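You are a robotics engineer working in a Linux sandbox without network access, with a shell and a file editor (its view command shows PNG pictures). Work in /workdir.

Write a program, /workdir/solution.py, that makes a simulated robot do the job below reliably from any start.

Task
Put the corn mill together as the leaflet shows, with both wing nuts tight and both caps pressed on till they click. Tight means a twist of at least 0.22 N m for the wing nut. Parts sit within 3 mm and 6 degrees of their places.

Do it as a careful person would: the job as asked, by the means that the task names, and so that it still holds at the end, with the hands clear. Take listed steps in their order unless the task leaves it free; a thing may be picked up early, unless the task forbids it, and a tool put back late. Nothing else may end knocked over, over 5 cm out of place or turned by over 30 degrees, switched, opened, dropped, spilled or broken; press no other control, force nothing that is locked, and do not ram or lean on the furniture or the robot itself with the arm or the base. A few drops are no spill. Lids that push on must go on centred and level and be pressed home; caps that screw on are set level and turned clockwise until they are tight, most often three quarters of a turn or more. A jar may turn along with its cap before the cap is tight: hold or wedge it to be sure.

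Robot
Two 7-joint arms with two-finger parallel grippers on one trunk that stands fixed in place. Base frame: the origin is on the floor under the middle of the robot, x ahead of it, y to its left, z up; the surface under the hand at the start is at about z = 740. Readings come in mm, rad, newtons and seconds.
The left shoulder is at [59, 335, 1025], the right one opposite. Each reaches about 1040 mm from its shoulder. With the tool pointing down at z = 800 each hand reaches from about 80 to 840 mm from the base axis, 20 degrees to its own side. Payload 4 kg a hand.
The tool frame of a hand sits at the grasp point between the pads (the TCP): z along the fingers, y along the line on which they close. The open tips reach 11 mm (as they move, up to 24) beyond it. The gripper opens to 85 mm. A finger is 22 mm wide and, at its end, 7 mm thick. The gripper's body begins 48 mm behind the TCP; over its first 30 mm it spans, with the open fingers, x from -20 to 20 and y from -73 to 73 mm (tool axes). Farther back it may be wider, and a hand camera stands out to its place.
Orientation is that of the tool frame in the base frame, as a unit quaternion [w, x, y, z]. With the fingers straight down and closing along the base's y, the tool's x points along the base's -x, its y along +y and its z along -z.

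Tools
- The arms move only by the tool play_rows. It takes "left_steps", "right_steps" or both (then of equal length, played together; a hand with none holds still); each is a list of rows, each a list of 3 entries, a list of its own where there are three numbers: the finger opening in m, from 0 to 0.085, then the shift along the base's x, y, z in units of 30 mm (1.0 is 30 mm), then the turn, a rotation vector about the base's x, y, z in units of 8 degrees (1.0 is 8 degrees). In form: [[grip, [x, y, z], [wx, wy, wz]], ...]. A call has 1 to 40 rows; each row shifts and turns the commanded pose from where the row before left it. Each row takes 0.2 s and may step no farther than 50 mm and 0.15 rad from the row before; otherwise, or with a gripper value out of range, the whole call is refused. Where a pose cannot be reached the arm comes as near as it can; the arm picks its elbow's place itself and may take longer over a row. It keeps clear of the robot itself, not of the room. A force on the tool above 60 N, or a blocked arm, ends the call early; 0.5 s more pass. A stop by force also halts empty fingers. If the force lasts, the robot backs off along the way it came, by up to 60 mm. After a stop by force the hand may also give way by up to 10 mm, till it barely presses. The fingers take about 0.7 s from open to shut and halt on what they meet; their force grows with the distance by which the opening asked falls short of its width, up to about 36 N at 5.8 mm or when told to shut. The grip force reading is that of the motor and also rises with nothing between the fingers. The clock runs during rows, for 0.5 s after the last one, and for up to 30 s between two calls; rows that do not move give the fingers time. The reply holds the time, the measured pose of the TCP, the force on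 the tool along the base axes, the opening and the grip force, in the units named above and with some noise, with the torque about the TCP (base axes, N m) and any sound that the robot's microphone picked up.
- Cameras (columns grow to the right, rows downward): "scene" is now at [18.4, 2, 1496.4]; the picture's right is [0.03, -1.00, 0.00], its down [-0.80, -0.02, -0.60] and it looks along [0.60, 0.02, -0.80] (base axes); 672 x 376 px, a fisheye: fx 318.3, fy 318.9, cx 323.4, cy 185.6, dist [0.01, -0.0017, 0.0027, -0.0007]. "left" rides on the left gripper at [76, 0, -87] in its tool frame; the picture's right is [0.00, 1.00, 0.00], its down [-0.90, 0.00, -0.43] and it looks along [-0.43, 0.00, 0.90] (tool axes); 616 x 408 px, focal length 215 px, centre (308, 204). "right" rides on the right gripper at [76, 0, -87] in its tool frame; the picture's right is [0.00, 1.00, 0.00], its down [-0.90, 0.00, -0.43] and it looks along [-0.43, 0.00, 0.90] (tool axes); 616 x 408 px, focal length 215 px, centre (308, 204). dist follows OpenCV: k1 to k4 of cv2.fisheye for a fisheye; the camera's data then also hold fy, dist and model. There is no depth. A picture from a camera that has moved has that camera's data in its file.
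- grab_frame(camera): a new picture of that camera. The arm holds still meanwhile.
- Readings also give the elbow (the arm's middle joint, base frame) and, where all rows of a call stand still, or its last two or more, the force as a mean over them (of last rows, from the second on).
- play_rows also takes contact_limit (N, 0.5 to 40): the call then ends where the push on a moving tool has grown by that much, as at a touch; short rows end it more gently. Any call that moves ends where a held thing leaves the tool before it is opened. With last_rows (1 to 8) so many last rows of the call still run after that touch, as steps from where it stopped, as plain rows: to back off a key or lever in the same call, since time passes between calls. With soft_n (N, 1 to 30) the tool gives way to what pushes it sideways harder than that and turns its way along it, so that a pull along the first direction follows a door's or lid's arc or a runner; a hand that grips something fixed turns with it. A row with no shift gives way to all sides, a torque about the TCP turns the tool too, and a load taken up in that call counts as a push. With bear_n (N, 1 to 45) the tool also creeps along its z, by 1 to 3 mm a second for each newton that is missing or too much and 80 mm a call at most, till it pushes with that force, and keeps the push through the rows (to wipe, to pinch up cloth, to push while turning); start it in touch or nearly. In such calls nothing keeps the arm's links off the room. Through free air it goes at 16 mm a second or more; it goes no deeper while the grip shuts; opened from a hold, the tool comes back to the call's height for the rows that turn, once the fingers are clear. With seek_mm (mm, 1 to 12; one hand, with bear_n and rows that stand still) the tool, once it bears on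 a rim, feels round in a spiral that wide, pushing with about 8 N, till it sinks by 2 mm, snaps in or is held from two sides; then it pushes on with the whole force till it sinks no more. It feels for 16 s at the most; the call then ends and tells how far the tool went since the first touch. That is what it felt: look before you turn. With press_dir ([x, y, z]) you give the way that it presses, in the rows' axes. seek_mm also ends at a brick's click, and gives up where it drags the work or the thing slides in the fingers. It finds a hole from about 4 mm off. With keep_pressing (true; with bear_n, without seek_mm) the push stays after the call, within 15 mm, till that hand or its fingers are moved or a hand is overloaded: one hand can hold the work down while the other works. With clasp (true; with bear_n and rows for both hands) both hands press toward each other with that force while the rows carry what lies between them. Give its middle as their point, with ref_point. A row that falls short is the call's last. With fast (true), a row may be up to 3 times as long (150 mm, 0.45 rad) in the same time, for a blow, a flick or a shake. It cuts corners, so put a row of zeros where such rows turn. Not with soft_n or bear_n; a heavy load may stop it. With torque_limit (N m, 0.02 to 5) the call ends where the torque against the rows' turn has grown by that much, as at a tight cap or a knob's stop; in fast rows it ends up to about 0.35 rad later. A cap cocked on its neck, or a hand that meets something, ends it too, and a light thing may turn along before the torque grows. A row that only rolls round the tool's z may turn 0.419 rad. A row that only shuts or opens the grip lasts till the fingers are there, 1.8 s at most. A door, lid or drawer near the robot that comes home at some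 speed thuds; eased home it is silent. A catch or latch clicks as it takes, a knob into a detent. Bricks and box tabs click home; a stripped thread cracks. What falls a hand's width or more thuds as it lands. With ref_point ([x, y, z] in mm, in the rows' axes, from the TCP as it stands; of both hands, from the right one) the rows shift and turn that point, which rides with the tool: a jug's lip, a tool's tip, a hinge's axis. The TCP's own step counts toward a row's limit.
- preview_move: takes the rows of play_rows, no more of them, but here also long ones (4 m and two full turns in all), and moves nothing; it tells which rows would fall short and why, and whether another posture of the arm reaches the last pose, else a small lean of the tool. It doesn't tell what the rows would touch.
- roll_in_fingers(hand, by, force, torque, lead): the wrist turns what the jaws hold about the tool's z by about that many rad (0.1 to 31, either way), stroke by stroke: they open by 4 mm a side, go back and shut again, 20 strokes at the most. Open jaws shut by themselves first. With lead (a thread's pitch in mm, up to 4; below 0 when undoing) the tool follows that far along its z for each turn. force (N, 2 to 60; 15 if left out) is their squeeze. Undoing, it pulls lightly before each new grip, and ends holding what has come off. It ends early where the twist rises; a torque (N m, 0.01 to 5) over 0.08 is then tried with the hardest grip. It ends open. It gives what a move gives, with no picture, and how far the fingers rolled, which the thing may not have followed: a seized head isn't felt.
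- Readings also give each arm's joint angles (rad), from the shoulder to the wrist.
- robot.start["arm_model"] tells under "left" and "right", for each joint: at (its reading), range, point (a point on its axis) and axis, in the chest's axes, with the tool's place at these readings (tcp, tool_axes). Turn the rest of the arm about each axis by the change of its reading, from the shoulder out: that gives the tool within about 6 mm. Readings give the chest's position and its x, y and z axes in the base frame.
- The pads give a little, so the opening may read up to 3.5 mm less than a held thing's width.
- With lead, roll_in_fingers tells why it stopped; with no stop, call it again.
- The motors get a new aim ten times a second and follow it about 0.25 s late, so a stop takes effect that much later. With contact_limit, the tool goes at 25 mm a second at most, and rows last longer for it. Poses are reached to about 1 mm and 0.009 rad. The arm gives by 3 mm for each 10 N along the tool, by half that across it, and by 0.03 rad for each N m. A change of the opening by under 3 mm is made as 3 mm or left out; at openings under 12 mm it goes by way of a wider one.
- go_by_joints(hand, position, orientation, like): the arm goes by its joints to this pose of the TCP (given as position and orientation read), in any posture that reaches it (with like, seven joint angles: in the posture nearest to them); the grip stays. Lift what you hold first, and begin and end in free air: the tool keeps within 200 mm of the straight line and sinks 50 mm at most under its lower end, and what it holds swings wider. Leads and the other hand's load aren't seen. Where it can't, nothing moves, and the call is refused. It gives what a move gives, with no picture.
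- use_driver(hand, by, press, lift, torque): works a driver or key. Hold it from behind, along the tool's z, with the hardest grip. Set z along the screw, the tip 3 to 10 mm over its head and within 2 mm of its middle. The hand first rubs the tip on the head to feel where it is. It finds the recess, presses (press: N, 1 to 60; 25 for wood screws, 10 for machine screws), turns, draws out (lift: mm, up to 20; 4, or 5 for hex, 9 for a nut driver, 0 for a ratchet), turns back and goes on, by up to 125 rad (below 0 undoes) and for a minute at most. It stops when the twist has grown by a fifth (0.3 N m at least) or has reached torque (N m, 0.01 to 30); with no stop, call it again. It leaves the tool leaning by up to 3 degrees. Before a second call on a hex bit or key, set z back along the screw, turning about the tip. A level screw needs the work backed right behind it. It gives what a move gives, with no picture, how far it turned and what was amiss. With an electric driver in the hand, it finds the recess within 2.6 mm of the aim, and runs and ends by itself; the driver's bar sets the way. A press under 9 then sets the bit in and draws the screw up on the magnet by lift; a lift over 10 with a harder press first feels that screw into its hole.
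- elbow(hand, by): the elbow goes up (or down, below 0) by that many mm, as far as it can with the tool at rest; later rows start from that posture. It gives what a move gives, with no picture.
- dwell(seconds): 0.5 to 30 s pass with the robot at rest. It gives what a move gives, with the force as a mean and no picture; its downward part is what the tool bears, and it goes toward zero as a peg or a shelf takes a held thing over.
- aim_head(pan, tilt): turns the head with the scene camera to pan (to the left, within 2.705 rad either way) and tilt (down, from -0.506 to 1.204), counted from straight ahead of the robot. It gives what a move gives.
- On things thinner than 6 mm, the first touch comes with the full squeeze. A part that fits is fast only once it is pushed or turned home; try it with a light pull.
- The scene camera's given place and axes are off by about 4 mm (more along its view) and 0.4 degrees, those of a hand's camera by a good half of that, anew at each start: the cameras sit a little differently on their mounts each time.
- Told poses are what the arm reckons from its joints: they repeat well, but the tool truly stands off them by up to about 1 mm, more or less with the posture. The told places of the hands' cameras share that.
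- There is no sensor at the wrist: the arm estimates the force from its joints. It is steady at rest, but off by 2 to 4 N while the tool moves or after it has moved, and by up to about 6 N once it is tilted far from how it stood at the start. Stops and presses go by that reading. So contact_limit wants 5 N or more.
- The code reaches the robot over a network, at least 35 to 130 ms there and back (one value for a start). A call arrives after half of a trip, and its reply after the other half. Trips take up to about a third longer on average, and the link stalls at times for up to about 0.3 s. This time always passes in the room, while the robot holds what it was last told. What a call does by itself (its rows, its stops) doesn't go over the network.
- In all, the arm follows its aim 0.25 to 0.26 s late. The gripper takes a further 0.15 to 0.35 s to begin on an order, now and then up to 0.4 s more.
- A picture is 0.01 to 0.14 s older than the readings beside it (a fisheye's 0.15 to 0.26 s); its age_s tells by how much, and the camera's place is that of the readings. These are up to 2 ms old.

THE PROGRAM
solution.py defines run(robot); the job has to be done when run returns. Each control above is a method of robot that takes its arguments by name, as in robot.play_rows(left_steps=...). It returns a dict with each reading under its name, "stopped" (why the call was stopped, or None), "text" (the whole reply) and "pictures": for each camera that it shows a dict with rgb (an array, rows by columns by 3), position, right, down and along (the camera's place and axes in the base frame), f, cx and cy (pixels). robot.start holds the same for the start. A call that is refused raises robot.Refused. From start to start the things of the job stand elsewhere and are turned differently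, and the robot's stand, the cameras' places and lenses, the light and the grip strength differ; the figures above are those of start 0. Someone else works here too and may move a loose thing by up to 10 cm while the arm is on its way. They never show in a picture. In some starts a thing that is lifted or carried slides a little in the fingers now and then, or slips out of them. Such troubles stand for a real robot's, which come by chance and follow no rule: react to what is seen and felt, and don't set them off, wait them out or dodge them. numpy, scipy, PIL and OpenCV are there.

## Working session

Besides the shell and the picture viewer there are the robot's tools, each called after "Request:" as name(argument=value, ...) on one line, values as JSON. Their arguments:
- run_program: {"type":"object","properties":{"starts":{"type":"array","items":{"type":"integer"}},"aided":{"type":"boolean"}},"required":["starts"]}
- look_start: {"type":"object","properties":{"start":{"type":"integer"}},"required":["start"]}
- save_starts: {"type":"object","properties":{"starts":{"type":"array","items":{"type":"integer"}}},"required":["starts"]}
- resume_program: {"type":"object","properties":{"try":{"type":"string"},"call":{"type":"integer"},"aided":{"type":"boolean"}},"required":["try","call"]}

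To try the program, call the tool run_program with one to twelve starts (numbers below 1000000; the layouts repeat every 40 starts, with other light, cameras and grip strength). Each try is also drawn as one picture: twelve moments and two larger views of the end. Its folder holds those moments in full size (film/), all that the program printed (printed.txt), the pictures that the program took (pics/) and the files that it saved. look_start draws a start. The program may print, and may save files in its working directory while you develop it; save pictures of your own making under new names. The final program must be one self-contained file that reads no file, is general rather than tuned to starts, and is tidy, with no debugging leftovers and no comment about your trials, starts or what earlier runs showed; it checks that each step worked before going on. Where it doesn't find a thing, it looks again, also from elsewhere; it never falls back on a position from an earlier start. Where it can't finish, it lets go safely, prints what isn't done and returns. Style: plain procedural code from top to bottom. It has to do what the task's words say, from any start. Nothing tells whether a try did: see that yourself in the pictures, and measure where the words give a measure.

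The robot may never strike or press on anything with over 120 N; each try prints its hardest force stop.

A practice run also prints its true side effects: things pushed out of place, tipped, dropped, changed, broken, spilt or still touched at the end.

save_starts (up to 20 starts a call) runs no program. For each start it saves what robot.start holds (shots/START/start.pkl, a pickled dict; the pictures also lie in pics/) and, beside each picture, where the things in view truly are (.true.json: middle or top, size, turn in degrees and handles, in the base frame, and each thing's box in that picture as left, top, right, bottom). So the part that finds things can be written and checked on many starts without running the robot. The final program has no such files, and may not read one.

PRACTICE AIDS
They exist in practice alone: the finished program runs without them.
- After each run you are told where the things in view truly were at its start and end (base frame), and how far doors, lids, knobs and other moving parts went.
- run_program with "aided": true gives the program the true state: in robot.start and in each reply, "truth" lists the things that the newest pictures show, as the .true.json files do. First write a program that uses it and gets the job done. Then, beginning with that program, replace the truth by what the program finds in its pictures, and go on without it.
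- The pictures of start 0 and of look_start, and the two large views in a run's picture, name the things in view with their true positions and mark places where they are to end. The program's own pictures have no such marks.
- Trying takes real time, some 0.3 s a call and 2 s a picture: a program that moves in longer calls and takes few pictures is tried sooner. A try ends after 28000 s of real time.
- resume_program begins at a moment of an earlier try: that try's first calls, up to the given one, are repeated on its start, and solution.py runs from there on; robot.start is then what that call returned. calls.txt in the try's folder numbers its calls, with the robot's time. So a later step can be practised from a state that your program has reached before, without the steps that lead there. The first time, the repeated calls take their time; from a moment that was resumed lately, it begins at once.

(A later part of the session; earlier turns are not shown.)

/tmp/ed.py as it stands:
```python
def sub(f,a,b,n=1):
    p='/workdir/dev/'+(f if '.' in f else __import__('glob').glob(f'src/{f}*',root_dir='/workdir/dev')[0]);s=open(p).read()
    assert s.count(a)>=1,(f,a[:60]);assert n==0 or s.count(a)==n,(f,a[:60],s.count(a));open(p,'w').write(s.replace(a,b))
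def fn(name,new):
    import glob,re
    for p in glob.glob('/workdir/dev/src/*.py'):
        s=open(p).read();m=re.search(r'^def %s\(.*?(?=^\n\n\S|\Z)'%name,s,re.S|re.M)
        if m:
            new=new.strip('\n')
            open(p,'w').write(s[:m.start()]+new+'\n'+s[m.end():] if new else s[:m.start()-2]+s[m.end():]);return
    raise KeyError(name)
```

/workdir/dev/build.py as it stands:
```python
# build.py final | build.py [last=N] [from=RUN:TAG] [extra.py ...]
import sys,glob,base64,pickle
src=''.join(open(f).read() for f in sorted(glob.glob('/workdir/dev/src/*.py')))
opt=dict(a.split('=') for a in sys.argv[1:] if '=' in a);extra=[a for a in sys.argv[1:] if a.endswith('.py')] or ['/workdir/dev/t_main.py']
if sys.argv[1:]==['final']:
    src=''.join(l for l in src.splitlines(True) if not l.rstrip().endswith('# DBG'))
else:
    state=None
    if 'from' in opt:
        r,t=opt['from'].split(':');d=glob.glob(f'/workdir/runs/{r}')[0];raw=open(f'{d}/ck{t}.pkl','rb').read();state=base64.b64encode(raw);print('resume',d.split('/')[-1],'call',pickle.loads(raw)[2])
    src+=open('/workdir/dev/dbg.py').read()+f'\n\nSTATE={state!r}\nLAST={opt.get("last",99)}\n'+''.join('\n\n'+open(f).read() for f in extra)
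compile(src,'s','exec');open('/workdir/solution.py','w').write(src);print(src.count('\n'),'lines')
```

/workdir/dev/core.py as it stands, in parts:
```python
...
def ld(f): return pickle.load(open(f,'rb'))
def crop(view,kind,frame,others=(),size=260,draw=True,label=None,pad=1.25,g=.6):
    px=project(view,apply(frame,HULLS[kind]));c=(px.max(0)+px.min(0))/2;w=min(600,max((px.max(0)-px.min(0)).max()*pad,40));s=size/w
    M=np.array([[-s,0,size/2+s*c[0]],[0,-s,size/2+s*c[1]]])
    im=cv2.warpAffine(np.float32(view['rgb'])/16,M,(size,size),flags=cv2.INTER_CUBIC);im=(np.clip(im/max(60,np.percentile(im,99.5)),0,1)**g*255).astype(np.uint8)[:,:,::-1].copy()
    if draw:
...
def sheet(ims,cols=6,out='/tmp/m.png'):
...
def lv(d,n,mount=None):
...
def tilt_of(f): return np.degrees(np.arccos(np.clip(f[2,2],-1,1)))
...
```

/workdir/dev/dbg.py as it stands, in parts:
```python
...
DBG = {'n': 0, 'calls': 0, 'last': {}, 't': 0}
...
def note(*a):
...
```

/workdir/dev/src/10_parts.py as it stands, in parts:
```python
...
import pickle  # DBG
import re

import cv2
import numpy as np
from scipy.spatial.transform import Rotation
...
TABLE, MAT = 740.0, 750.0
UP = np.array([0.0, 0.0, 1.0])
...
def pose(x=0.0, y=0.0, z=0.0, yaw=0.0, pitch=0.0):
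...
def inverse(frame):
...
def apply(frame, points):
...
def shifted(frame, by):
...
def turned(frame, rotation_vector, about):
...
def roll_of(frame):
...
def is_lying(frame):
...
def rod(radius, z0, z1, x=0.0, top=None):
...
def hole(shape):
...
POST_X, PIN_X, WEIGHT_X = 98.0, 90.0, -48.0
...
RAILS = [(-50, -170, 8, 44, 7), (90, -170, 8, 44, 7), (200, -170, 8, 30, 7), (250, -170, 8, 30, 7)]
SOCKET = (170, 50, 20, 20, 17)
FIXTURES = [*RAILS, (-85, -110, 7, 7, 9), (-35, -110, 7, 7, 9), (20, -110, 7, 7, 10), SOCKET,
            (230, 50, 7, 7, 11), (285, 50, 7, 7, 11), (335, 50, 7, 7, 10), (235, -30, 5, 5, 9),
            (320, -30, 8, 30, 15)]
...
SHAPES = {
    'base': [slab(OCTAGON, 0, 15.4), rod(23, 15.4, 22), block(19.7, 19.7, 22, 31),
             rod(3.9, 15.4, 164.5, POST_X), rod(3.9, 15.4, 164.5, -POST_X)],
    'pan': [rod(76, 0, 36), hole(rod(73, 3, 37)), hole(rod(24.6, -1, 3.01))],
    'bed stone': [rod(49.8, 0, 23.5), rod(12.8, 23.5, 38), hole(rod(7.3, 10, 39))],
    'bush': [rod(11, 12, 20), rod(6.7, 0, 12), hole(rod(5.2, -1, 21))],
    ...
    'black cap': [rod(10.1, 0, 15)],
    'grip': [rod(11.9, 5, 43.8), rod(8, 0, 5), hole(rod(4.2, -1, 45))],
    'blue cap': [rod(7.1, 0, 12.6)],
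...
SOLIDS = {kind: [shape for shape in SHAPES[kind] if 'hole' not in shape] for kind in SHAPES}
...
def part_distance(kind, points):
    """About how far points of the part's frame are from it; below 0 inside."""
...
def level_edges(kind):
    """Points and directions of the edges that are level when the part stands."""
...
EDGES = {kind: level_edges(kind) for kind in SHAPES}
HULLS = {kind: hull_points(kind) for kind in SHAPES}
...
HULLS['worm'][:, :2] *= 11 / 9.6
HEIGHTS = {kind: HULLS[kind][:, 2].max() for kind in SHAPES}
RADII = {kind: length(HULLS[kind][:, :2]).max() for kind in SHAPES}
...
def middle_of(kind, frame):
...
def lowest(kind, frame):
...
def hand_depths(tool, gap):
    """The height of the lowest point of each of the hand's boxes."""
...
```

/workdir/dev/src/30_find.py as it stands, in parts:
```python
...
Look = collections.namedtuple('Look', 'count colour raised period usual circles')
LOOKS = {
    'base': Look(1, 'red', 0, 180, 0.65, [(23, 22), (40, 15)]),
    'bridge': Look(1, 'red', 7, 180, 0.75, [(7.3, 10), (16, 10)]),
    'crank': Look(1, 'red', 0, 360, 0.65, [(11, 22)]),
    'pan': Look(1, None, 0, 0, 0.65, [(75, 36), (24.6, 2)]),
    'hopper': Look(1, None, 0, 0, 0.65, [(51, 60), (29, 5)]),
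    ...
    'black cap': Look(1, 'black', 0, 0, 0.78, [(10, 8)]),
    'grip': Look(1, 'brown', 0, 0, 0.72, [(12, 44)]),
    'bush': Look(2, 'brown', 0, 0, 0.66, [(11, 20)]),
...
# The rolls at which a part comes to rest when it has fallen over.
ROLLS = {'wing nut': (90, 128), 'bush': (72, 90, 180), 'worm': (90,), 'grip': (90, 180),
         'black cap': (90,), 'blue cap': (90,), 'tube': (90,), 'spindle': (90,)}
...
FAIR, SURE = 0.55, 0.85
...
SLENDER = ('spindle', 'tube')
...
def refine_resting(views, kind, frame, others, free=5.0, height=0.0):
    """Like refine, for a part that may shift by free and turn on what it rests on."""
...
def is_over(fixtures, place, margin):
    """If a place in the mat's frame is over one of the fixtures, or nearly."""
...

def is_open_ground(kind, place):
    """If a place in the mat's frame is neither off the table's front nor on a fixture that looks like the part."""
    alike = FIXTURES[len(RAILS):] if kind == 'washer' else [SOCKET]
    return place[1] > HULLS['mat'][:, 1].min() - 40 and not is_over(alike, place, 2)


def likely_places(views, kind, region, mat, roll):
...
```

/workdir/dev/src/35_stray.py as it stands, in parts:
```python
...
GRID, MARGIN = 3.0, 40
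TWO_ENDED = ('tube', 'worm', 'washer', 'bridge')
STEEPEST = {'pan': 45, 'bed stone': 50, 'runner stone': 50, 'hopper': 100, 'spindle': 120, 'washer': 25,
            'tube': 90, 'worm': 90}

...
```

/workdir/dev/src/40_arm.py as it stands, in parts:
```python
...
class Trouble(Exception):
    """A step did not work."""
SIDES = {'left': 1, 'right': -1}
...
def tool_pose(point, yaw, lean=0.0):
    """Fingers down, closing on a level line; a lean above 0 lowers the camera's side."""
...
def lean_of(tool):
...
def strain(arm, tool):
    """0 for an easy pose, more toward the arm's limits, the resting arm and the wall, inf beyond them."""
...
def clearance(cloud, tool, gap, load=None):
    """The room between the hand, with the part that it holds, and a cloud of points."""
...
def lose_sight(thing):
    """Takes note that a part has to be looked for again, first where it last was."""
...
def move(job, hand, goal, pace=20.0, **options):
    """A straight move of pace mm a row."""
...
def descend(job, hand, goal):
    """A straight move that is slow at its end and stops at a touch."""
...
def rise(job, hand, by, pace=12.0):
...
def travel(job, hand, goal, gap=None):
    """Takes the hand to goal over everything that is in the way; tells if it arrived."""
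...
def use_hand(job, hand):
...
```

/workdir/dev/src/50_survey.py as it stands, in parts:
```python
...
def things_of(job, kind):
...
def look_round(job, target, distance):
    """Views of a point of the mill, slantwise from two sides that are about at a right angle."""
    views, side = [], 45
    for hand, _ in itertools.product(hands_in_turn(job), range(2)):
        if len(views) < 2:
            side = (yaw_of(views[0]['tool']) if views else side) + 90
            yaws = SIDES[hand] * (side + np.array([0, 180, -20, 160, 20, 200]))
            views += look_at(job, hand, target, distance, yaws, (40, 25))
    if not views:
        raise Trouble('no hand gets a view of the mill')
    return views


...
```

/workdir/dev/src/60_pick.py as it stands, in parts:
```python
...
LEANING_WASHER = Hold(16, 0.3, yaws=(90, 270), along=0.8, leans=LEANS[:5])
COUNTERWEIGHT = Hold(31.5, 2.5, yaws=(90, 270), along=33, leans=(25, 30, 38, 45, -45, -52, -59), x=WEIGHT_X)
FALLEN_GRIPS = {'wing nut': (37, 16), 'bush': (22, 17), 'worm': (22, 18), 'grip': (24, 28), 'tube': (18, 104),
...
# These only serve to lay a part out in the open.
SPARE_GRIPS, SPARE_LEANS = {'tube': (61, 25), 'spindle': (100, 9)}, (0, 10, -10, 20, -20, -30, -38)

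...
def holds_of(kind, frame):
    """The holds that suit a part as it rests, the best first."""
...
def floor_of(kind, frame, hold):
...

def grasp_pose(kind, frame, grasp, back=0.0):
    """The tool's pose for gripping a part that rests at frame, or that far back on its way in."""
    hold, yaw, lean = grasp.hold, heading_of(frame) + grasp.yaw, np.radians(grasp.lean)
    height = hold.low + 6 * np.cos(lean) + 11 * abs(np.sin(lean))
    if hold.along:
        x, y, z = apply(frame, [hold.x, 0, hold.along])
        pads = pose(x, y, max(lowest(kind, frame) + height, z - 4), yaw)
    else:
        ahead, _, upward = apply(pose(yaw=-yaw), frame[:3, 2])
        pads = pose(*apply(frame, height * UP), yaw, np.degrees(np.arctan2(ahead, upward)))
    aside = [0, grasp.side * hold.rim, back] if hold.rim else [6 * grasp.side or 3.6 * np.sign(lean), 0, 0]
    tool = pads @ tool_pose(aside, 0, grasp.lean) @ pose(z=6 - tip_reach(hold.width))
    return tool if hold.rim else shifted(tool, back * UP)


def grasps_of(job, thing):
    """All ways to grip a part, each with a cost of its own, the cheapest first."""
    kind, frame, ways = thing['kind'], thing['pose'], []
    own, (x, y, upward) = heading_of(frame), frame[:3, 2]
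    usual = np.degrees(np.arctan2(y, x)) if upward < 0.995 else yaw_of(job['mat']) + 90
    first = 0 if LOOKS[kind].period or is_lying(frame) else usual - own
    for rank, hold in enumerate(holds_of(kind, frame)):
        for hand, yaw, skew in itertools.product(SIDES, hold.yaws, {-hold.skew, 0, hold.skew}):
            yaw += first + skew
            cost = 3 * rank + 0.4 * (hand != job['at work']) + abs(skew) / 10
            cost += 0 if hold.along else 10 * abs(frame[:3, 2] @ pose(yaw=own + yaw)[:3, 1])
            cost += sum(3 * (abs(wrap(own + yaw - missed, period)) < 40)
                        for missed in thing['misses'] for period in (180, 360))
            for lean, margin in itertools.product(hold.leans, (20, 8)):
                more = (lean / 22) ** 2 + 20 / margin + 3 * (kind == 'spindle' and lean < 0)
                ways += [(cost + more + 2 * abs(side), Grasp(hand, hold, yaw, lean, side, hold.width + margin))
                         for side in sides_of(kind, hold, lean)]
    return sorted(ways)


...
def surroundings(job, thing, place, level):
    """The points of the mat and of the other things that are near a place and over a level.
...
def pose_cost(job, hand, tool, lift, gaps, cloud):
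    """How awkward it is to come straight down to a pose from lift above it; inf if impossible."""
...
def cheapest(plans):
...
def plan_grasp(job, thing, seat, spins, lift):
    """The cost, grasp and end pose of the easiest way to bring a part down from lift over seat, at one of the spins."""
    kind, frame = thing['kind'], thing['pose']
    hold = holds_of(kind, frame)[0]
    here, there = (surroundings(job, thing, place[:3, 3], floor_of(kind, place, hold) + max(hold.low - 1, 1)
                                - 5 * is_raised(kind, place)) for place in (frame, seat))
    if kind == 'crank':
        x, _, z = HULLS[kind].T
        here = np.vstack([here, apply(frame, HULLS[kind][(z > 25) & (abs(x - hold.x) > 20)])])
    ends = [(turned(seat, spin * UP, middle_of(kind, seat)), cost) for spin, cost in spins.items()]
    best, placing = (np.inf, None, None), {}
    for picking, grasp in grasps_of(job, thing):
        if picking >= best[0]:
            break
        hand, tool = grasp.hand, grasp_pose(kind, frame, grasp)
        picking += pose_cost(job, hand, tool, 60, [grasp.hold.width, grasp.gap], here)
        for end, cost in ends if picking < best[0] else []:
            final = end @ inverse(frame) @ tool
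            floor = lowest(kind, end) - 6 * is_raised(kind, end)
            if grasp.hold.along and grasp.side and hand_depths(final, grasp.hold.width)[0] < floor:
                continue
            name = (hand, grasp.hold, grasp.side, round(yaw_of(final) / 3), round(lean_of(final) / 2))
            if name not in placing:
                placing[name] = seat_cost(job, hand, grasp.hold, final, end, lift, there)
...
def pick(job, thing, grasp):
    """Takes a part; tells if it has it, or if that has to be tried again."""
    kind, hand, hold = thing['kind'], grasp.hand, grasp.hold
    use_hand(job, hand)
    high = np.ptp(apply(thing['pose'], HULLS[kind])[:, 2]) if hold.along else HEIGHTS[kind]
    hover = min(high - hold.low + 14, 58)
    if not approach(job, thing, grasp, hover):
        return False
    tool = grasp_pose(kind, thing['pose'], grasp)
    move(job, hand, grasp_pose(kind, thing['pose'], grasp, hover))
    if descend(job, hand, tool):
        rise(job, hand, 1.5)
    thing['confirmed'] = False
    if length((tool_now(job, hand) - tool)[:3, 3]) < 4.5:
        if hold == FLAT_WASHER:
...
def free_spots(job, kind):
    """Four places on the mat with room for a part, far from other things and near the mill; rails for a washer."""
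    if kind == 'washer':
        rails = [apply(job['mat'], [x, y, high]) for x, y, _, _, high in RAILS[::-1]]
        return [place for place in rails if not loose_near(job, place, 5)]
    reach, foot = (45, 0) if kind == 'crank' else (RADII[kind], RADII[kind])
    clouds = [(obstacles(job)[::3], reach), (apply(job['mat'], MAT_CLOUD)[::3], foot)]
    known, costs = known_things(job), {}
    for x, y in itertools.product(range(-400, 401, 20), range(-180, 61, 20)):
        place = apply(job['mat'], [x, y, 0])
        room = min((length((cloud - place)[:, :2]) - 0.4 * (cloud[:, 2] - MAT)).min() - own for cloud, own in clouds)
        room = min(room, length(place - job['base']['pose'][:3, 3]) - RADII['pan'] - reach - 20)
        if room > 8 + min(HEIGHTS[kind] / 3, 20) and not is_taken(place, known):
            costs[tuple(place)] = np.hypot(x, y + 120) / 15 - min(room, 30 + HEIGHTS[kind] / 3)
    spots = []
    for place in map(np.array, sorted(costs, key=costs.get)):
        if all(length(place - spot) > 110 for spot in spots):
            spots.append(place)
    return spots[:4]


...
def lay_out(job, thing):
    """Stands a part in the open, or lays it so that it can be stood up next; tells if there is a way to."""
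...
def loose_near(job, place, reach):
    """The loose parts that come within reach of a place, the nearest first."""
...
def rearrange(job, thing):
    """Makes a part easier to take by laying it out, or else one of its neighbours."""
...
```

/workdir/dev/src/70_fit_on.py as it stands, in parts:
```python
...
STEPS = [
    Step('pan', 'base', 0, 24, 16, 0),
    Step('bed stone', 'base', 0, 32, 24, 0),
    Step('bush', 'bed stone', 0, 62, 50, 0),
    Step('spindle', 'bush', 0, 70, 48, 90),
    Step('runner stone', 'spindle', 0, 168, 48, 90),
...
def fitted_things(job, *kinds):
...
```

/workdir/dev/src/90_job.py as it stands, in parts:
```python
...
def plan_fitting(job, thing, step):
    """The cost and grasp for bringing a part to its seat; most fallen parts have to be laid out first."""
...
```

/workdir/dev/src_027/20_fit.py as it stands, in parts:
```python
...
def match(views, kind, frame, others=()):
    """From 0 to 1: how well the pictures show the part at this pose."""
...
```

```bash
cd /workdir/dev; export OMP_NUM_THREADS=1; W=160 ./st 028_start53 17 70 | grep -v -E "askew|load|#" | tail -24; W=160 ./st 028_start45 15 40 | grep -v -E "askew|load" | sed -n 7,24p
```

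```text
   seek grip [615.15 61.05 750. ] [264, 265, 266] (0.7287 <522.5 -130.2 762.2 yaw 168.1 tilt 90.1>) (0.1391 <536.8 -80.5 787.3 yaw -135.7 tilt 165.6>)
   seek grip [425.25 67.33 750. ] [267, 268, 269] (0.7844 <522.5 -129.9 763.0 yaw 168.1 tilt 92.5>) (0.1451 <524.4 -80.7 773.6 yaw 160.3 tilt 115.6>)
   seek grip [621.43 250.95 750. ] [270, 271, 272] (-0.02394 <616.2 146.7 773.0 yaw 94.0 tilt 93.4>) (-0.04037 <750.6 105.3 781.8 yaw -154.5 tilt 139.6>)
   seek grip [431.54 257.23 750. ] [273, 274, 275] (-0.006843 <286.7 292.6 761.7 yaw 86.6 tilt 109.1>) (-0.0229 <325.4 198.5 749.8 yaw -89.5 tilt 71.2>)
   seek grip [627.72 440.84 750. ] [276, 277, 278] (-0.09316 <508.2 304.9 762.0 yaw -139.8 tilt 88.9>) (-0.09984 <503.9 544.6 746.2 yaw -168.2 tilt 55.3>)
   seek grip [437.82 447.13 750. ] [279, 280, 281] (-0.01445 <330.1 326.8 750.6 yaw -89.3 tilt 70.9>) (-0.02476 <288.6 417.1 758.9 yaw 83.8 tilt 111.6>)
RESULT grip good [149. -86. 12.] tilt 90 views 36
   plan grip inf None None
   plan grip inf None None
   plan grip inf None None
   plan grip inf None None
   plan grip 2.651 (left 24 90 -10 0 44) <501.2 223.0 761.9 yaw 180.0 tilt 90.0>
   sight grip [282] 0.73 [0.52] <523.4 -129.0 762.6 yaw 172.1 tilt 84.1> [ 0.18 -0.05 -0.4 ]
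   sight grip [282, 283] 0.7 [0.48 0.52] <522.8 -128.8 762.7 yaw 168.8 tilt 85.1> [-0.55 0.15 0.11]
   gripped grip 284 23.1 moved [0.67 0.22 0.62] held [-30.6 0.38 9.83] 0.28
   plan grip 5.306 (left 24 90 30 0 44) <470.6 -74.2 750.0 yaw 105.0>
   sight grip [286] 0.86 [0.62] <501.5 221.4 762.2 yaw 178.5 tilt 90.6> [ 0.29 -1.6 0.3 ]
   sight grip [286, 287] 0.99 [0.62 0.8 ] <501.6 221.7 762.5 yaw 178.6 tilt 90.9> [0.17 0.31 0.28]
   gripped grip 288 23.1 moved [-0.02 0.48 0.01] held [-21.09 0.09 28.75] 0.72
   plan grip 1.896 (left 24 -106.9 10 0 44) <605.2 47.2 932.0 yaw 108.0>
   sight grip [290] 1.21 [0.87] <471.3 -72.7 750.0 yaw 105.0> [0.74 1.52 0. ]
   sight grip [290, 291] 1.12 [0.87 0.75] <471.2 -72.9 750.0 yaw 105.0> [-0.12 -0.17 0. ]
   gripped grip 292 24.1 moved [-1.06 0.5 -0. ] held [ 9.77 0.32 44.18] 0.46
VIRTUAL OK grip ([ 2.2 -0.6 -0. ] 180)
DROP crank 2.7 [316.37 -82.92 157.42] view 254
TROUBLE the crank slipped out of the fingers
== step 15 crank call 746 t 2024
   seek crank [ 500.8 -217.52 750. ] [255, 256, 257] (0.7957 <495.4 -244.1 761.6 yaw -12.6 tilt 89.3>)
      closer [258, 259, 260] 0.4011 <492.8 -267.8 750.0 yaw -9.9> 0.7589 <495.8 -244.1 762.6 yaw -12.5 tilt 88.4>
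RESULT crank good [385. -80. 12.] tilt 90 views 6
   plan crank 11.08 (right 31.5 90 30 0 51.5) <625.0 479.1 750.0 yaw 120.0>
   sight crank [261] 0.72 [0.47] <496.3 -246.7 763.0 yaw -16.3 tilt 88.7> [ 0.49 -2.64 0.37]
   sight crank [261, 262] 0.77 [0.48 0.52] <496.4 -246.5 763.3 yaw -16.3 tilt 89.2> [0.1 0.19 0.38]
    #766 2083 r cont=9 [ 440.8 -270.7 784. ] yaw 73.5 F [ 0.1 -2.9 1.7] Tz 0.07 gap 51.5 | STOP13: force
   missed crank 51.2 [0.32 0.46 7.6 ] 263
   plan crank 20.88 (right 31.5 90 30 0 51.5) <625.0 479.1 750.0 yaw 120.0>
   sight crank [264] 0.75 [0.49] <496.4 -246.4 763.2 yaw -16.6 tilt 88.8> [ 0.01 0.19 -0.19]
   sight crank [264, 265] 0.92 [0.6 0.6] <495.8 -244.0 762.7 yaw -13.4 tilt 87.5> [-0.59 2.37 -0.47]
    #776 2093 r cont=9 [ 441.6 -269.9 785.5] yaw 76.4 F [ 0.2 -1.6 1.5] Tz 0.14 gap 51.2 | STOP11: force
   missed crank 51.2 [-0.17 -0.1 8.8 ] 266
   seek crank [ 487.15 -280.44 750. ] [267, 268, 269] (0.7498 <495.6 -243.7 762.6 yaw -12.6 tilt 88.5>)
      closer [270, 271, 272] 0.36 <494.4 -263.6 750.0 yaw -14.0> 0.7437 <496.0 -243.8 763.7 yaw -12.5 tilt 88.2>
```

```bash
cd /workdir/dev; export OMP_NUM_THREADS=1; cat > t17.py <<'E'
from core import *
ims=[]
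for d,k,ns in (('028_start53','grip',(282,283,286,287,290)),('028_start45','crank',(258,259,262,263,266))):
    for n in ns:
        v=lv(f'/workdir/runs/{d}',n);f=[t for t in lv(f'/workdir/runs/{d}',n+1 if k=='grip' else 266)['things'] if t['kind']==k][0]['pose']
        ims.append(crop(v,k,f,pad=1.6 if k=='grip' else 1.05,size=230,draw=True,label=str(n)))
sheet(ims,5)
E
python3 t17.py
```

```text
(no output)
```

View /tmp/m.png

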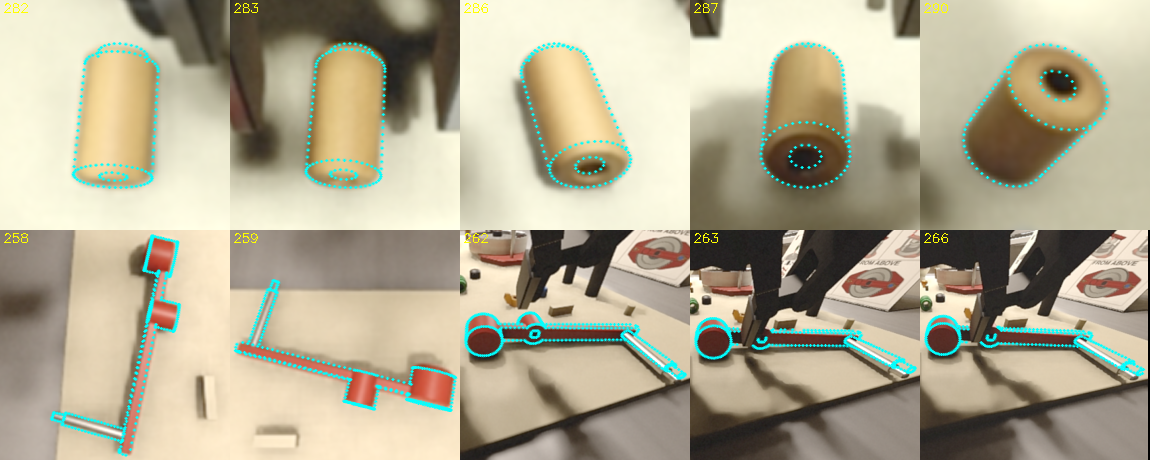

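```bash
cd /workdir/dev; export OMP_NUM_THREADS=1; cat > t17.py <<'E'
from core import *
import core,re
S=[]
for d in ['028_start53','028_start46','028_start42','028_start41','028_start59','024_start1','024_start3','024_start7']:
    d='/workdir/runs/'+d
    for m in re.finditer(r'sight grip \[(\d+), (\d+)\]',open(d+'/log.txt').read()):
        a,b=map(int,m.groups())
        try: f=[t for t in lv(d,b+1)['things'] if t['kind']=='grip'][0]['pose']
        except Exception: continue
        if f is not None: S.append(([lv(d,a),lv(d,b)],f))
for sh in ([rod(11.9,5,43.8),rod(8,0,5)],[rod(11.9,1,43.8)],[rod(11.9,2,43.8)],[rod(11.7,1.3,43.2)],[rod(11.5,1,43.3)],[rod(11.9,3,43)]):
    SHAPES['grip']=sh+[hole(rod(4.2,-1,45))];SOLIDS['grip']=sh;EDGES['grip']=level_edges('grip')
    R=[(is_lying(f),match(V,'grip',refine_resting(V,'grip',f,[]))) for V,f in S]
    print([s['z'] for s in sh],np.array([r for l,r in R if l]),np.array([r for l,r in R if not l]))
E
python3 t17.py; W=170 ./st 028_start40 3 200 | grep -v -E "askew|load|#|on guide" | sed -n 8,30p
```

```text
[(5, 43.8), (0, 5)] [0.51 0.71 0.67 0.51 0.51 0.76] [0.74 0.81 0.8  0.76 0.76 0.76 0.75 0.68 0.68 0.67 0.76 0.7 ]
[(1, 43.8)] [0.54 0.71 0.64 0.48 0.65 0.76] [0.74 0.78 0.78 0.71 0.75 0.75 0.74 0.66 0.68 0.66 0.72 0.66]
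[(2, 43.8)] [0.56 0.72 0.67 0.53 0.67 0.79] [0.74 0.8  0.79 0.73 0.76 0.75 0.74 0.68 0.68 0.66 0.74 0.68]
[(1.3, 43.2)] [0.57 0.73 0.68 0.53 0.68 0.78] [0.76 0.81 0.8  0.78 0.8  0.76 0.78 0.69 0.7  0.67 0.75 0.69]
[(1, 43.3)] [0.56 0.73 0.68 0.53 0.69 0.78] [0.76 0.81 0.79 0.77 0.79 0.76 0.77 0.68 0.7  0.68 0.75 0.69]
[(3, 43)] [0.56 0.73 0.67 0.52 0.64 0.78] [0.75 0.81 0.81 0.79 0.8  0.77 0.78 0.7  0.69 0.66 0.76 0.7 ]
TROUBLE the spindle slipped out of the fingers 62
== step 3 spindle call 181 t 361.3
   seek spindle [688.42 14.93 750. ] [63, 64] (0.6216 <730.1 -85.5 751.0 yaw -151.9 tilt 55.9>) (0.6104 <875.3 -48.4 740.0 yaw -2.9>)
      closer [65, 66, 67] 0.6025 <671.8 37.9 757.4 yaw 28.3 tilt 91.2> 0.7659 <729.5 -87.2 752.6 yaw -153.4 tilt 57.7>
RESULT spindle good [100. 26. 41.] tilt 59 views 5
   plan spindle inf None None
   plan spindle inf None None
   plan spindle inf None None
   plan spindle inf None None
   plan spindle inf None None
   plan spindle inf None None
   plan spindle inf None None
   plan spindle inf None None
   plan spindle inf None None
   plan crank 8.103 (left 22 14 20 0 42) <651.0 341.9 750.0 yaw -90.0>
   sight crank [68] 1.04 [0.68] <656.1 -173.0 750.0 yaw -86.3> [-0.65 0.24 0. ]
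   sight crank [68, 69] 0.86 [0.67 0.44] <656.3 -173.1 750.0 yaw -86.1> [ 0.29 -0.11 0. ]
   gripped crank 70 21.6 moved [-0.32 0.1 0. ] held [ 8.85 -0.45 29.98] 0.41
   plan spindle inf None None
   plan spindle inf None None
   plan spindle inf None None
   plan spindle inf None None
   plan spindle inf None None
```

```bash
cd /workdir/dev; export OMP_NUM_THREADS=1; python3 - <<'E'
from ed import *
sub('10', "'grip': [rod(11.9, 5, 43.8), rod(8, 0, 5), hole", "'grip': [rod(11.7, 1, 43.2), hole")
sub('10', '''HEIGHTS = {kind''', '''# The grip's ends are rounded, so it is longer than its edges show.
HULLS['grip'][:, 2] = np.interp(HULLS['grip'][:, 2], (1, 43.2), (0, 44))
HEIGHTS = {kind''')
sub('30', "'grip': (90, 180),", "'grip': (90,),")
sub('30', "'grip': Look(1, 'brown', 0, 0, 0.72,", "'grip': Look(1, 'brown', 0, 0, 0.68,")
sub('35', "TWO_ENDED = ('tube', 'worm', 'washer', 'bridge')", "TWO_ENDED = ('tube', 'worm', 'grip', 'washer', 'bridge')")
sub('35', "'washer': 25,\n            'tube': 90, 'worm': 90}", "'washer': 30,\n            'tube': 90, 'worm': 90, 'grip': 90}")
sub('60', "along=33, leans=(25, 30, 38, 45, -45, -52, -59), x=WEIGHT_X)", "along=37, leans=(25, 30, 38, 45, -45, -52, -59), x=WEIGHT_X)")
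sub('60', "HULLS[kind][(z > 25) & (abs(x - hold.x) > 20)]", "HULLS[kind][(z > 25 * (not hold.x)) & (abs(x - hold.x) > 17)]")
E
cat > t17.py <<'E'
from core import *
d='/workdir/runs/028_start40';job=ld(d+'/ck3_2.pkl')[0];job['things']=lv(d,68)['things'];t=things_of(job,'spindle')[0];frame=t['pose']
hold=holds_of('spindle',frame)[0];here=surroundings(job,t,frame[:3,3],MAT+1)
R=collections.defaultdict(list)
for c,g in grasps_of(job,t):
    tool=grasp_pose('spindle',frame,g);arm=job['arms'][g.hand]
    if g.hand=='right' and g.gap<20: R[g.hold.along,g.yaw].append('%d:%.0f/%.0f'%(g.lean,strain(arm,tool),min(clearance(here,shifted(tool,u*UP),g.gap) for u in (0,25,60))))
for k in R: print(k,*R[k])
print(free_spots(job,'spindle'))
sheet([crop(lv(d,n),'spindle',frame,pad=1.7,size=330) for n in (65,66,67)],3)
E
python3 t17.py;  W=170 ./st 028_start40 3 400 | grep -E "seek|closer" | sed -n 3,8p
```

```text
(62, 90) 0:2/-13 10:1/-13 20:2/-14 25:2/-14 30:2/-15 38:inf/-14 -10:2/-9 -20:3/4 45:inf/-10 -30:inf/4 -38:inf/-8 -45:inf/-23 -52:inf/-27 -59:inf/-27 -65:inf/-26
(62, 270) 0:2/-13 10:2/-9 20:3/4 25:inf/4 30:inf/4 38:inf/-8 -10:1/-13 -20:2/-14 45:inf/-23 -30:2/-15 -38:inf/-14 -45:inf/-10 -52:inf/-10 -59:inf/-13 -65:inf/-14
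(100, 90) 0:2/-11 10:2/-12 20:3/-2 -10:2/-14 -20:2/-15 -30:inf/-16 -38:inf/-11
(100, 270) 0:2/-11 10:2/-14 20:2/-15 -10:2/-12 -20:3/-2 -30:inf/-2 -38:inf/-2
(9, 90) 0:2/-1 10:1/-12 20:1/-27 -10:2/2 -20:inf/-10 -30:inf/-19 -38:inf/-20
(9, 270) 0:2/-0 10:2/2 20:inf/-10 -10:1/-12 -20:1/-27 -30:2/-27 -38:2/-21
[array([652.37, 321.93, 750.  ]), array([ 586.96, -183.76,  750.  ]), array([624.17, 440.27, 750.  ]), array([ 512.64, -269.06,  750.  ])]
   seek spindle [702.31 -33.01 750. ] [73, 74] (0.7948 <884.5 -48.7 740.0 yaw -4.5>) (0.5295 <728.8 -91.6 754.2 yaw -154.6 tilt 59.2>)
   seek spindle [868.72 -30.14 750. ] [87] (1.308 <714.6 -146.2 750.0 yaw 30.2>)
      closer [88, 89, 90] 0.2512 <722.6 -154.9 750.0 yaw 12.7> 0.4789 <752.2 -152.4 764.8 yaw -157.4 tilt 84.9>
   seek spindle [ 723.19 -124.26 750. ] [91, 92, 93] (0.7676 <730.4 -87.7 751.6 yaw -152.8 tilt 57.3>) (0.7384 <874.8 -62.0 740.0 yaw 15.1>)
   seek spindle [865.69 -33.41 750. ] [106] (1.656 <713.2 -180.8 750.0 yaw 21.6>)
      closer [107, 108, 109] 0.2382 <723.3 -172.4 750.0 yaw 18.6> 0.4206 <757.9 -213.4 751.6 yaw -158.7 tilt 19.4>
```

View /tmp/m.png

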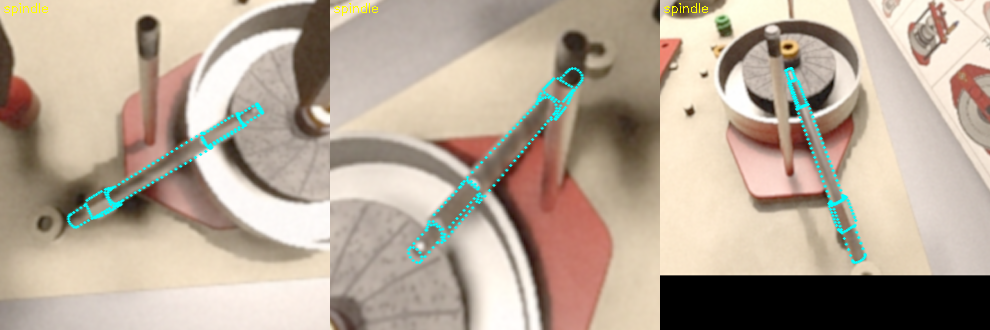

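```bash
cd /workdir/dev; export OMP_NUM_THREADS=1; python3 - <<'E'
from ed import *
sub('60', '''def grasp_pose(kind''', '''def hover_of(kind, frame, hold):
    """How far over its grasp the hand is clear of the part."""
    high = np.ptp(apply(frame, HULLS[kind])[:, 2]) if hold.along else HEIGHTS[kind]
    return min(high - hold.low + 14, hold.width + 20 if kind in SLENDER and hold.along else 58)


def grasp_pose(kind''')
sub('60', '''    high = np.ptp(apply(thing['pose'], HULLS[kind])[:, 2]) if hold.along else HEIGHTS[kind]
    hover = min(high - hold.low + 14, 58)
''', '''    hover = hover_of(kind, thing['pose'], hold)
''')
sub('60', "picking += pose_cost(job, hand, tool, 60, [grasp.hold.width, grasp.gap], here)", "hover = hover_of(kind, frame, grasp.hold) if grasp.hold.along else 60\n        picking += pose_cost(job, hand, tool, hover, [grasp.hold.width, grasp.gap], here)")
sub('60', "(45, 0) if kind == 'crank' else", "(45, 0) if kind in ('crank', 'bridge') else")
sub('60', "'spindle': (100, 9)}", "'spindle': (100, 81, 45, 9)}")
fn('is_open_ground', '''
def is_open_ground(kind, place):
    """If a place in the mat's frame is on the table, and off the fixtures and pictures that look like the part."""
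    alike, behind = FIXTURES[len(RAILS):] if kind == 'washer' else [SOCKET], 150 if kind == 'spindle' else np.inf
    return HULLS['mat'][:, 1].min() - 40 < place[1] < behind and not is_over(alike, place, 2)
''')
sub('55', '''    if not views:
        return fit
    fit = fit_resting''', '''    if len(views) < 2:
        return min(fit[0], FAIR), fit[1]
    fit = fit_resting''')
E
cat > t17.py <<'E'
from core import *
import core
for r,ck,k,i in (('028_start40','3_2','spindle',3),('028_start47','3_2','spindle',3),('028_start49','5_2','worm',5),('028_start45','15','crank',15),('028_start59','15','crank',15),('028_start51','12_2','washer',12),('028_start59','12_2','washer',12),('028_start53','11_2','washer',11)):
    d='/workdir/runs/'+r;job,_,_,n=ld(f'{d}/ck{ck}.pkl');j=[j for j,t in enumerate(job['things']) if t['kind']==k and t['pose'] is None][0];t0=time.time()
    while ld(f'{d}/v{n+1:03d}.pkl')['things'][j]['pose'] is None: n+=1
    t=job['things'][j];t['pose']=ld(f'{d}/v{n+1:03d}.pkl')['things'][j]['pose'];t['misses']=[];st=STEPS[i];out=[middle_of(k,inverse(job['mat'])@t['pose']).round(),round(tilt_of(t['pose']))]
    if not fitted_things(job,st.on): st=st._replace(on='base',x=0)
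    def pk(job,t,g): out.append('[%s %s lean %d'%(t['kind'][:5],g.hand[0],g.lean));job['_']=t;job['_g']=inverse(t['pose'])@grasp_pose(t['kind'],t['pose'],g);return True
    def sd(job,h,goal): job['_']['pose']=goal;out.append('-> %d roll %d]'%(lean_of(goal@job['_g']),roll_of(goal)))
    core.pick=pk;core.set_down=sd
    for _ in range(5):
        cost,p=plan_fitting(job,t,st)
        if p: break
        try: rearrange(job,t)
        except Trouble: break
    print(r,k,*out,p and '%s %d cost %.1f'%(p.hand,p.lean,cost),'%ds'%(time.time()-t0),flush=True)
E
python3 t17.py 2>&1 | tail -12 | cut -c1-260
```

```text
028_start40 spindle [98. 25. 41.] 58 [spind r lean 10 -> -22 roll 90] right 45 cost 8.5 0s
028_start47 spindle [101.  12.  42.] 65 [spind l lean 10 -> -14 roll 90] left -59 cost 13.6 1s
Traceback (most recent call last):
  File "/workdir/dev/t17.py", line 5, in <module>
    while ld(f'{d}/v{n+1:03d}.pkl')['things'][j]['pose'] is None: n+=1
          ~~^^^^^^^^^^^^^^^^^^^^^^^
  File "/workdir/dev/core.py", line 12, in ld
    def ld(f): return pickle.load(open(f,'rb'))
                                  ~~~~^^^^^^^^
FileNotFoundError: [Errno 2] No such file or directory: '/workdir/runs/028_start49/v262.pkl'
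```

```bash
cd /workdir/dev; export OMP_NUM_THREADS=1; python3 - <<'E'
s=open('t17.py').read()
a=s.index("    while ld(");b=s.index("t['misses']=[]")
s=s[:a]+'''    import re
    log=open(d+'/log.txt').read();log=log[log.index('== step %d '%i):];log=log[:log.index('RESULT')]
    x,y,z,h,ti=map(float,re.findall(r'<(\\S+) (\\S+) (\\S+) yaw (\\S+) tilt (\\S+)>',max(re.findall(r'closer.*',log),key=lambda l:float(l.split('>')[1].split()[0])))[-1])
    t=job['things'][j];t['pose']=pose(x,y,z,h)@turned(np.eye(4),[ti,0,0],np.zeros(3));'''+s[b:]
open('t17.py','w').write(s)
E
python3 t17.py 2>&1 | tail -6 | cut -c1-260
```

```text
028_start49 worm [  33. -134.   11.] 91 None 14s
028_start45 crank [380. -96.  14.] 88 [crank r lean 30 -> -58 roll 0] left 0 cost 2.8 0s
028_start59 crank [-10. -96.  13.] 164 [crank l lean 10 -> -63 roll 90] [crank l lean 30 -> -60 roll 0] left -20 cost 18.1 1s
028_start51 washer [ 261. -171.    4.] 22 [grip l lean 10 -> 10 roll 0] None 1s
028_start59 washer [ 184. -160.    1.] 0 [washe l lean -12 -> -12 roll 0] left -20 cost 7.7 0s
028_start53 washer [ 144. -131.    1.] 0 [washe l lean -12 -> -12 roll 0] left 0 cost 6.9 0s
```

```bash
cd /workdir/dev; export OMP_NUM_THREADS=1; python3 - <<'E'
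s=open('t17.py').read()
a=s.index("for r,ck");b=s.index(":\n",a)
s=s[:a]+"for r,ck,k,i in (('028_start49','5_2','worm',5),('028_start51','12_2','washer',12))"+s[b:s.index("    def pk")]
s+='''    frame=t['pose'];hold=holds_of(k,frame)[0];here=surroundings(job,t,frame[:3,3],floor_of(k,frame,hold)+1);print(hold,lowest(k,frame),free_spots(job,k))
    R=collections.defaultdict(list)
    for c,g in grasps_of(job,t):
        tool=grasp_pose(k,frame,g);arm=job['arms'][g.hand]
        if g.hand=='right' and g.gap<g.hold.width+10 and abs(g.lean)<15: R[g.hold.along,g.yaw].append('%d,%.1f:%.0f/%.0f'%(g.lean,g.side,strain(arm,tool),min(clearance(here,shifted(tool,u*UP),g.gap) for u in (0,25,60))))
    for q in list(R)[:4]: print(q,*R[q])
    print(free_spots(job,'bridge'))
'''
open('t18.py','w').write(s)
E
python3 t18.py | cut -c1-330
```

```text
Hold(width=22, low=1, rim=0, yaws=(90, 270), skew=0, swing=0, along=18, leans=(0, 10, -10, 20, -20, 30, -30, 38, -38, 25, 45, -45, -52, -59, -65), give=2.5, x=0) 749.8261038946712 [array([440.32, 313.53, 750.  ]), array([384.69, -47.17, 750.  ]), array([359.11, 412.55, 750.  ]), array([519.34, 394.5 , 750.  ])]
(18, 90) 0,0.0:0/-1 -10,0.0:0/-1 10,0.0:0/-1 0,-1.0:0/-1 0,1.0:0/-1 -10,-1.0:0/-1 -10,1.0:0/-1 10,-1.0:0/-1 10,1.0:0/-1 0,-1.6:0/-1 0,1.6:0/-3 -10,-1.6:0/-1 -10,1.6:0/-3 10,-1.6:0/-1 10,1.6:0/-3
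(18, 270) 0,0.0:0/-1 -10,0.0:0/-1 10,0.0:0/-1 0,-1.0:0/-1 0,1.0:0/-1 -10,-1.0:0/-1 -10,1.0:0/-1 10,-1.0:0/-1 10,1.0:0/-1 0,-1.6:0/-3 0,1.6:0/-1 -10,-1.6:0/-3 -10,1.6:0/-1 10,-1.6:0/-3 10,1.6:0/-1
(np.float64(15.0), 0) 0,0.0:0/-3 -10,0.0:1/-3 10,0.0:0/-3 0,-1.0:0/-3 0,1.0:0/-3 -10,-1.0:1/-3 -10,1.0:2/-3 10,-1.0:0/-3 10,1.0:0/-3 0,-1.6:0/-2 0,1.6:0/-1 -10,-1.6:1/-3 -10,1.6:2/-2 10,-1.6:0/-2 10,1.6:0/-3
(np.float64(15.0), 180) 0,0.0:inf/-3 -10,0.0:inf/-3 10,0.0:2/-3 0,-1.0:inf/-3 0,1.0:inf/-3 -10,-1.0:inf/-3 -10,1.0:inf/-3 10,-1.0:2/-3 10,1.0:2/-3 0,-1.6:inf/-1 0,1.6:inf/-2 -10,-1.6:inf/-3 -10,1.6:inf/-2 10,-1.6:2/-2 10,1.6:2/-3
[array([459.83, 353.77, 750.  ]), array([358.87, 432.55, 750.  ]), array([ 307.85, -308.12,  750.  ])]
Hold(width=16, low=0.3, rim=0, yaws=(90, 270), skew=0, swing=0, along=0.8, leans=(0, 10, -10, 20, -20), give=2.5, x=0) 749.8550035785225 [array([408.31, -27.43, 757.  ]), array([396.65,  81.95, 757.  ]), array([381.81, 221.16, 757.  ])]
(0.8, np.float64(-1.4210854715202004e-14)) 0,0.0:0/-3 -10,0.0:0/-3 10,0.0:2/-3 0,-1.2:0/-3 0,1.2:0/-3 -10,-1.2:0/-3 -10,1.2:0/-3 10,-1.2:2/-3 10,1.2:2/-3
(0.8, np.float64(180.0)) 0,0.0:0/-3 -10,0.0:2/-3 10,0.0:0/-3 0,-1.2:0/-3 0,1.2:0/-3 -10,-1.2:2/-3 -10,1.2:2/-3 10,-1.2:0/-3 10,1.2:0/-3
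[array([381.41, 130.61, 750.  ]), array([386.45, 271.94, 750.  ]), array([433.9 ,  15.52, 750.  ]), array([413.51, 395.5 , 750.  ])]
```

```bash
cd /workdir/dev; export OMP_NUM_THREADS=1; python3 - <<'E'
from ed import *
sub('60', "    first = 0 if LOOKS[kind].period or is_lying(frame) else usual - own\n    for rank, hold in enumerate(holds_of(kind, frame)):\n", "    for rank, hold in enumerate(holds_of(kind, frame)):\n        first = 0 if LOOKS[kind].period or hold.along or is_lying(frame) else usual - own\n")
fn('rearrange', '''
def plan_shove(job, thing, far):
    """The cost, hand, first pose and way for pushing a part that far with the shut finger tips."""
    kind, frame, plans = thing['kind'], thing['pose'], [(np.inf, None, None, None)]
    middle, hull = middle_of(kind, frame), apply(frame, HULLS[kind])
    cloud = surroundings(job, thing, middle, lowest(kind, frame) + 1)
    for heading in range(0, 360, 15):
        way = pose(yaw=heading)[:3, 0]
        rooms = [part_distance(kind, apply(inverse(frame), cloud - gone * way)).min(initial=30)
                 for gone in np.linspace(0, far, 6)]
        if min(rooms) < min(rooms[0], 0) - 1 or apply(inverse(job['mat']), middle + far * way)[1] < -195:
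            continue
        for hand, yaw, lean in itertools.product(SIDES, range(0, 360, 90), (0, 25, -25)):
            tool = tool_pose(middle + (((hull - middle) @ way).min() - 15) * way, heading + yaw, lean) @ pose(z=-24)
            tool = shifted(tool, (lowest(kind, frame) + min(HEIGHTS[kind] / 5, 4) - hand_depths(tool, 0)[0]) * UP)
            cost = (pose_cost(job, hand, tool, 40, [0], np.vstack([cloud, hull]))
                    + pose_cost(job, hand, shifted(tool, far * way), 40, [0], cloud))
            plans.append((cost + abs(lean) / 20 - rooms[-1] / 3, hand, tool, way))
    return cheapest(plans)


def shove(job, thing):
    """Pushes a part that the fingers cannot get round toward the open."""
    _, hand, tool, way = plan_shove(job, thing, 45)
    note('   shove', thing['kind'], _, hand, tool, way)  # DBG
    if hand:
        use_hand(job, hand)
        if travel(job, hand, shifted(tool, 40 * UP), 0.0):
            if not descend(job, hand, tool):
                move(job, hand, shifted(tool, 50 * way), 5, contact_limit=12)
            rise(job, hand, 40)


def rearrange(job, thing):
    """Makes a part easier to take by laying it out, or else one of its neighbours."""
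    others = [other for other in loose_near(job, middle_of(thing['kind'], thing['pose']), 110) if other is not thing]
    if not any(lay_out(job, mover) for mover in [thing, *others]):
        shove(job, thing)
        lose_sight(thing)
        raise Trouble(f"no hand can bring the {thing['kind']} to its place")
''')
s=open('t17.py').read()
s=s.replace("    core.pick=pk;","    core.shove=lambda job,t:out.append(('SHOVE',*[np.round(x,1) if i!=1 else x for i,x in enumerate(plan_shove(job,t,45)) if i!=2]))\n    core.pick=pk;")
open('t17.py','w').write(s)
E
python3 t17.py 2>&1 | grep -E "worm|51" | cut -c1-260
sed -i '/^SEED, REAL/d;/^CHANCE/d' t_drop.py; cat >> t_drop.py <<'E'
SEED, REAL, WHEN = 3, True, (2, 6.5)
CHANCE = {None: 0.12, 'washer': 0.6, 'spindle': 0.3, 'crank': 0.6, 'wing nut': 0.25, 'black cap': 0.3, 'blue cap': 0.3, 'grip': 0.3}
E
python3 build.py final; cp -r src src_034
```

```text
028_start49 worm [  33. -134.   11.] 91 ('SHOVE', np.float64(4.5), 'right', array([-0., -1., -0.])) None 15s
028_start51 washer [ 261. -171.    4.] 22 [washe l lean 10 -> 31 roll 0] left 0 cost 6.9 0s
2620 lines
```

Request:
run_program(starts=[44])

```text
start 44: the program ran to its end; ended at 1522 s after 730 calls; force stops 0; side effects: none; picture: runs/034_start44/film.png
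truly, at the start (base frame, mm): corn mill base middle [463.0, 149.0, 832.0], turned -87.0 degrees; masa pan middle [477.0, 553.0, 768.0], turned -90.0 degrees; furrowed bed stone middle [467.0, 337.0, 769.0], turned 88.0 degrees; bronze bush middle [349.0, 228.0, 760.0], turned -87.0 degrees; bronze bush middle [351.0, 178.0, 760.0], turned -87.0 degrees; steel spindle middle [522.0, -18.0, 822.0], turned -87.0 degrees; runner stone middle [247.0, 471.0, 769.0], turned -169.0 degrees; feed worm middle [354.0, 123.0, 765.0], turned -87.0 degrees; corn hopper middle [291.0, 331.0, 780.0], turned 60.0 degrees; spacer tube middle [525.0, -78.0, 811.0], turned -87.0 degrees; spacer tube middle [528.0, -133.0, 811.0], turned -87.0 degrees; bridge bar middle [294.0, 120.0, 762.0], turned -87.0 degrees; washer middle [303.0, -60.0, 758.0], turned -87.0 degrees; washer middle [306.0, -109.0, 758.0], turned -87.0 degrees; crank arm middle [446.0, -105.0, 788.0], turned -87.0 degrees; wooden crank grip middle [591.0, -180.0, 762.0], turned -48.0 degrees
truly, at the end (base frame, mm): corn mill base middle [463.0, 149.0, 832.0], turned -87.0 degrees; masa pan middle [462.0, 149.0, 784.0], turned -120.0 degrees; furrowed bed stone middle [463.0, 149.0, 793.0], turned 0.0 degrees; bronze bush middle [462.0, 149.0, 810.0], turned -66.0 degrees; bronze bush middle [462.0, 149.0, 896.0], turned -86.0 degrees; runner stone middle [462.0, 150.0, 817.0], turned -176.0 degrees; feed worm middle [462.0, 149.0, 852.0], turned -83.0 degrees; corn hopper middle [462.0, 150.0, 852.0], turned 60.0 degrees; spacer tube middle [457.0, 246.0, 827.0], turned -75.0 degrees; spacer tube middle [468.0, 51.0, 827.0], turned -90.0 degrees; bridge bar middle [462.0, 150.0, 893.0], turned -87.0 degrees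; crank arm middle [463.0, 132.0, 948.0], turned -86.0 degrees; wooden crank grip middle [468.0, 60.0, 954.0], turned -60.0 degrees; wing nut middle [468.0, 51.0, 909.0], turned -4.0 degrees; wing nut middle [458.0, 247.0, 909.0], turned 56.0 degrees; black spindle cap middle [462.0, 149.0, 941.0], turned 51.0 degrees
The mill is together, both wing nuts are tight and both caps have clicked.
```

```bash
cd /workdir/dev; python3 build.py t_drop.py
```

```text
2851 lines
```

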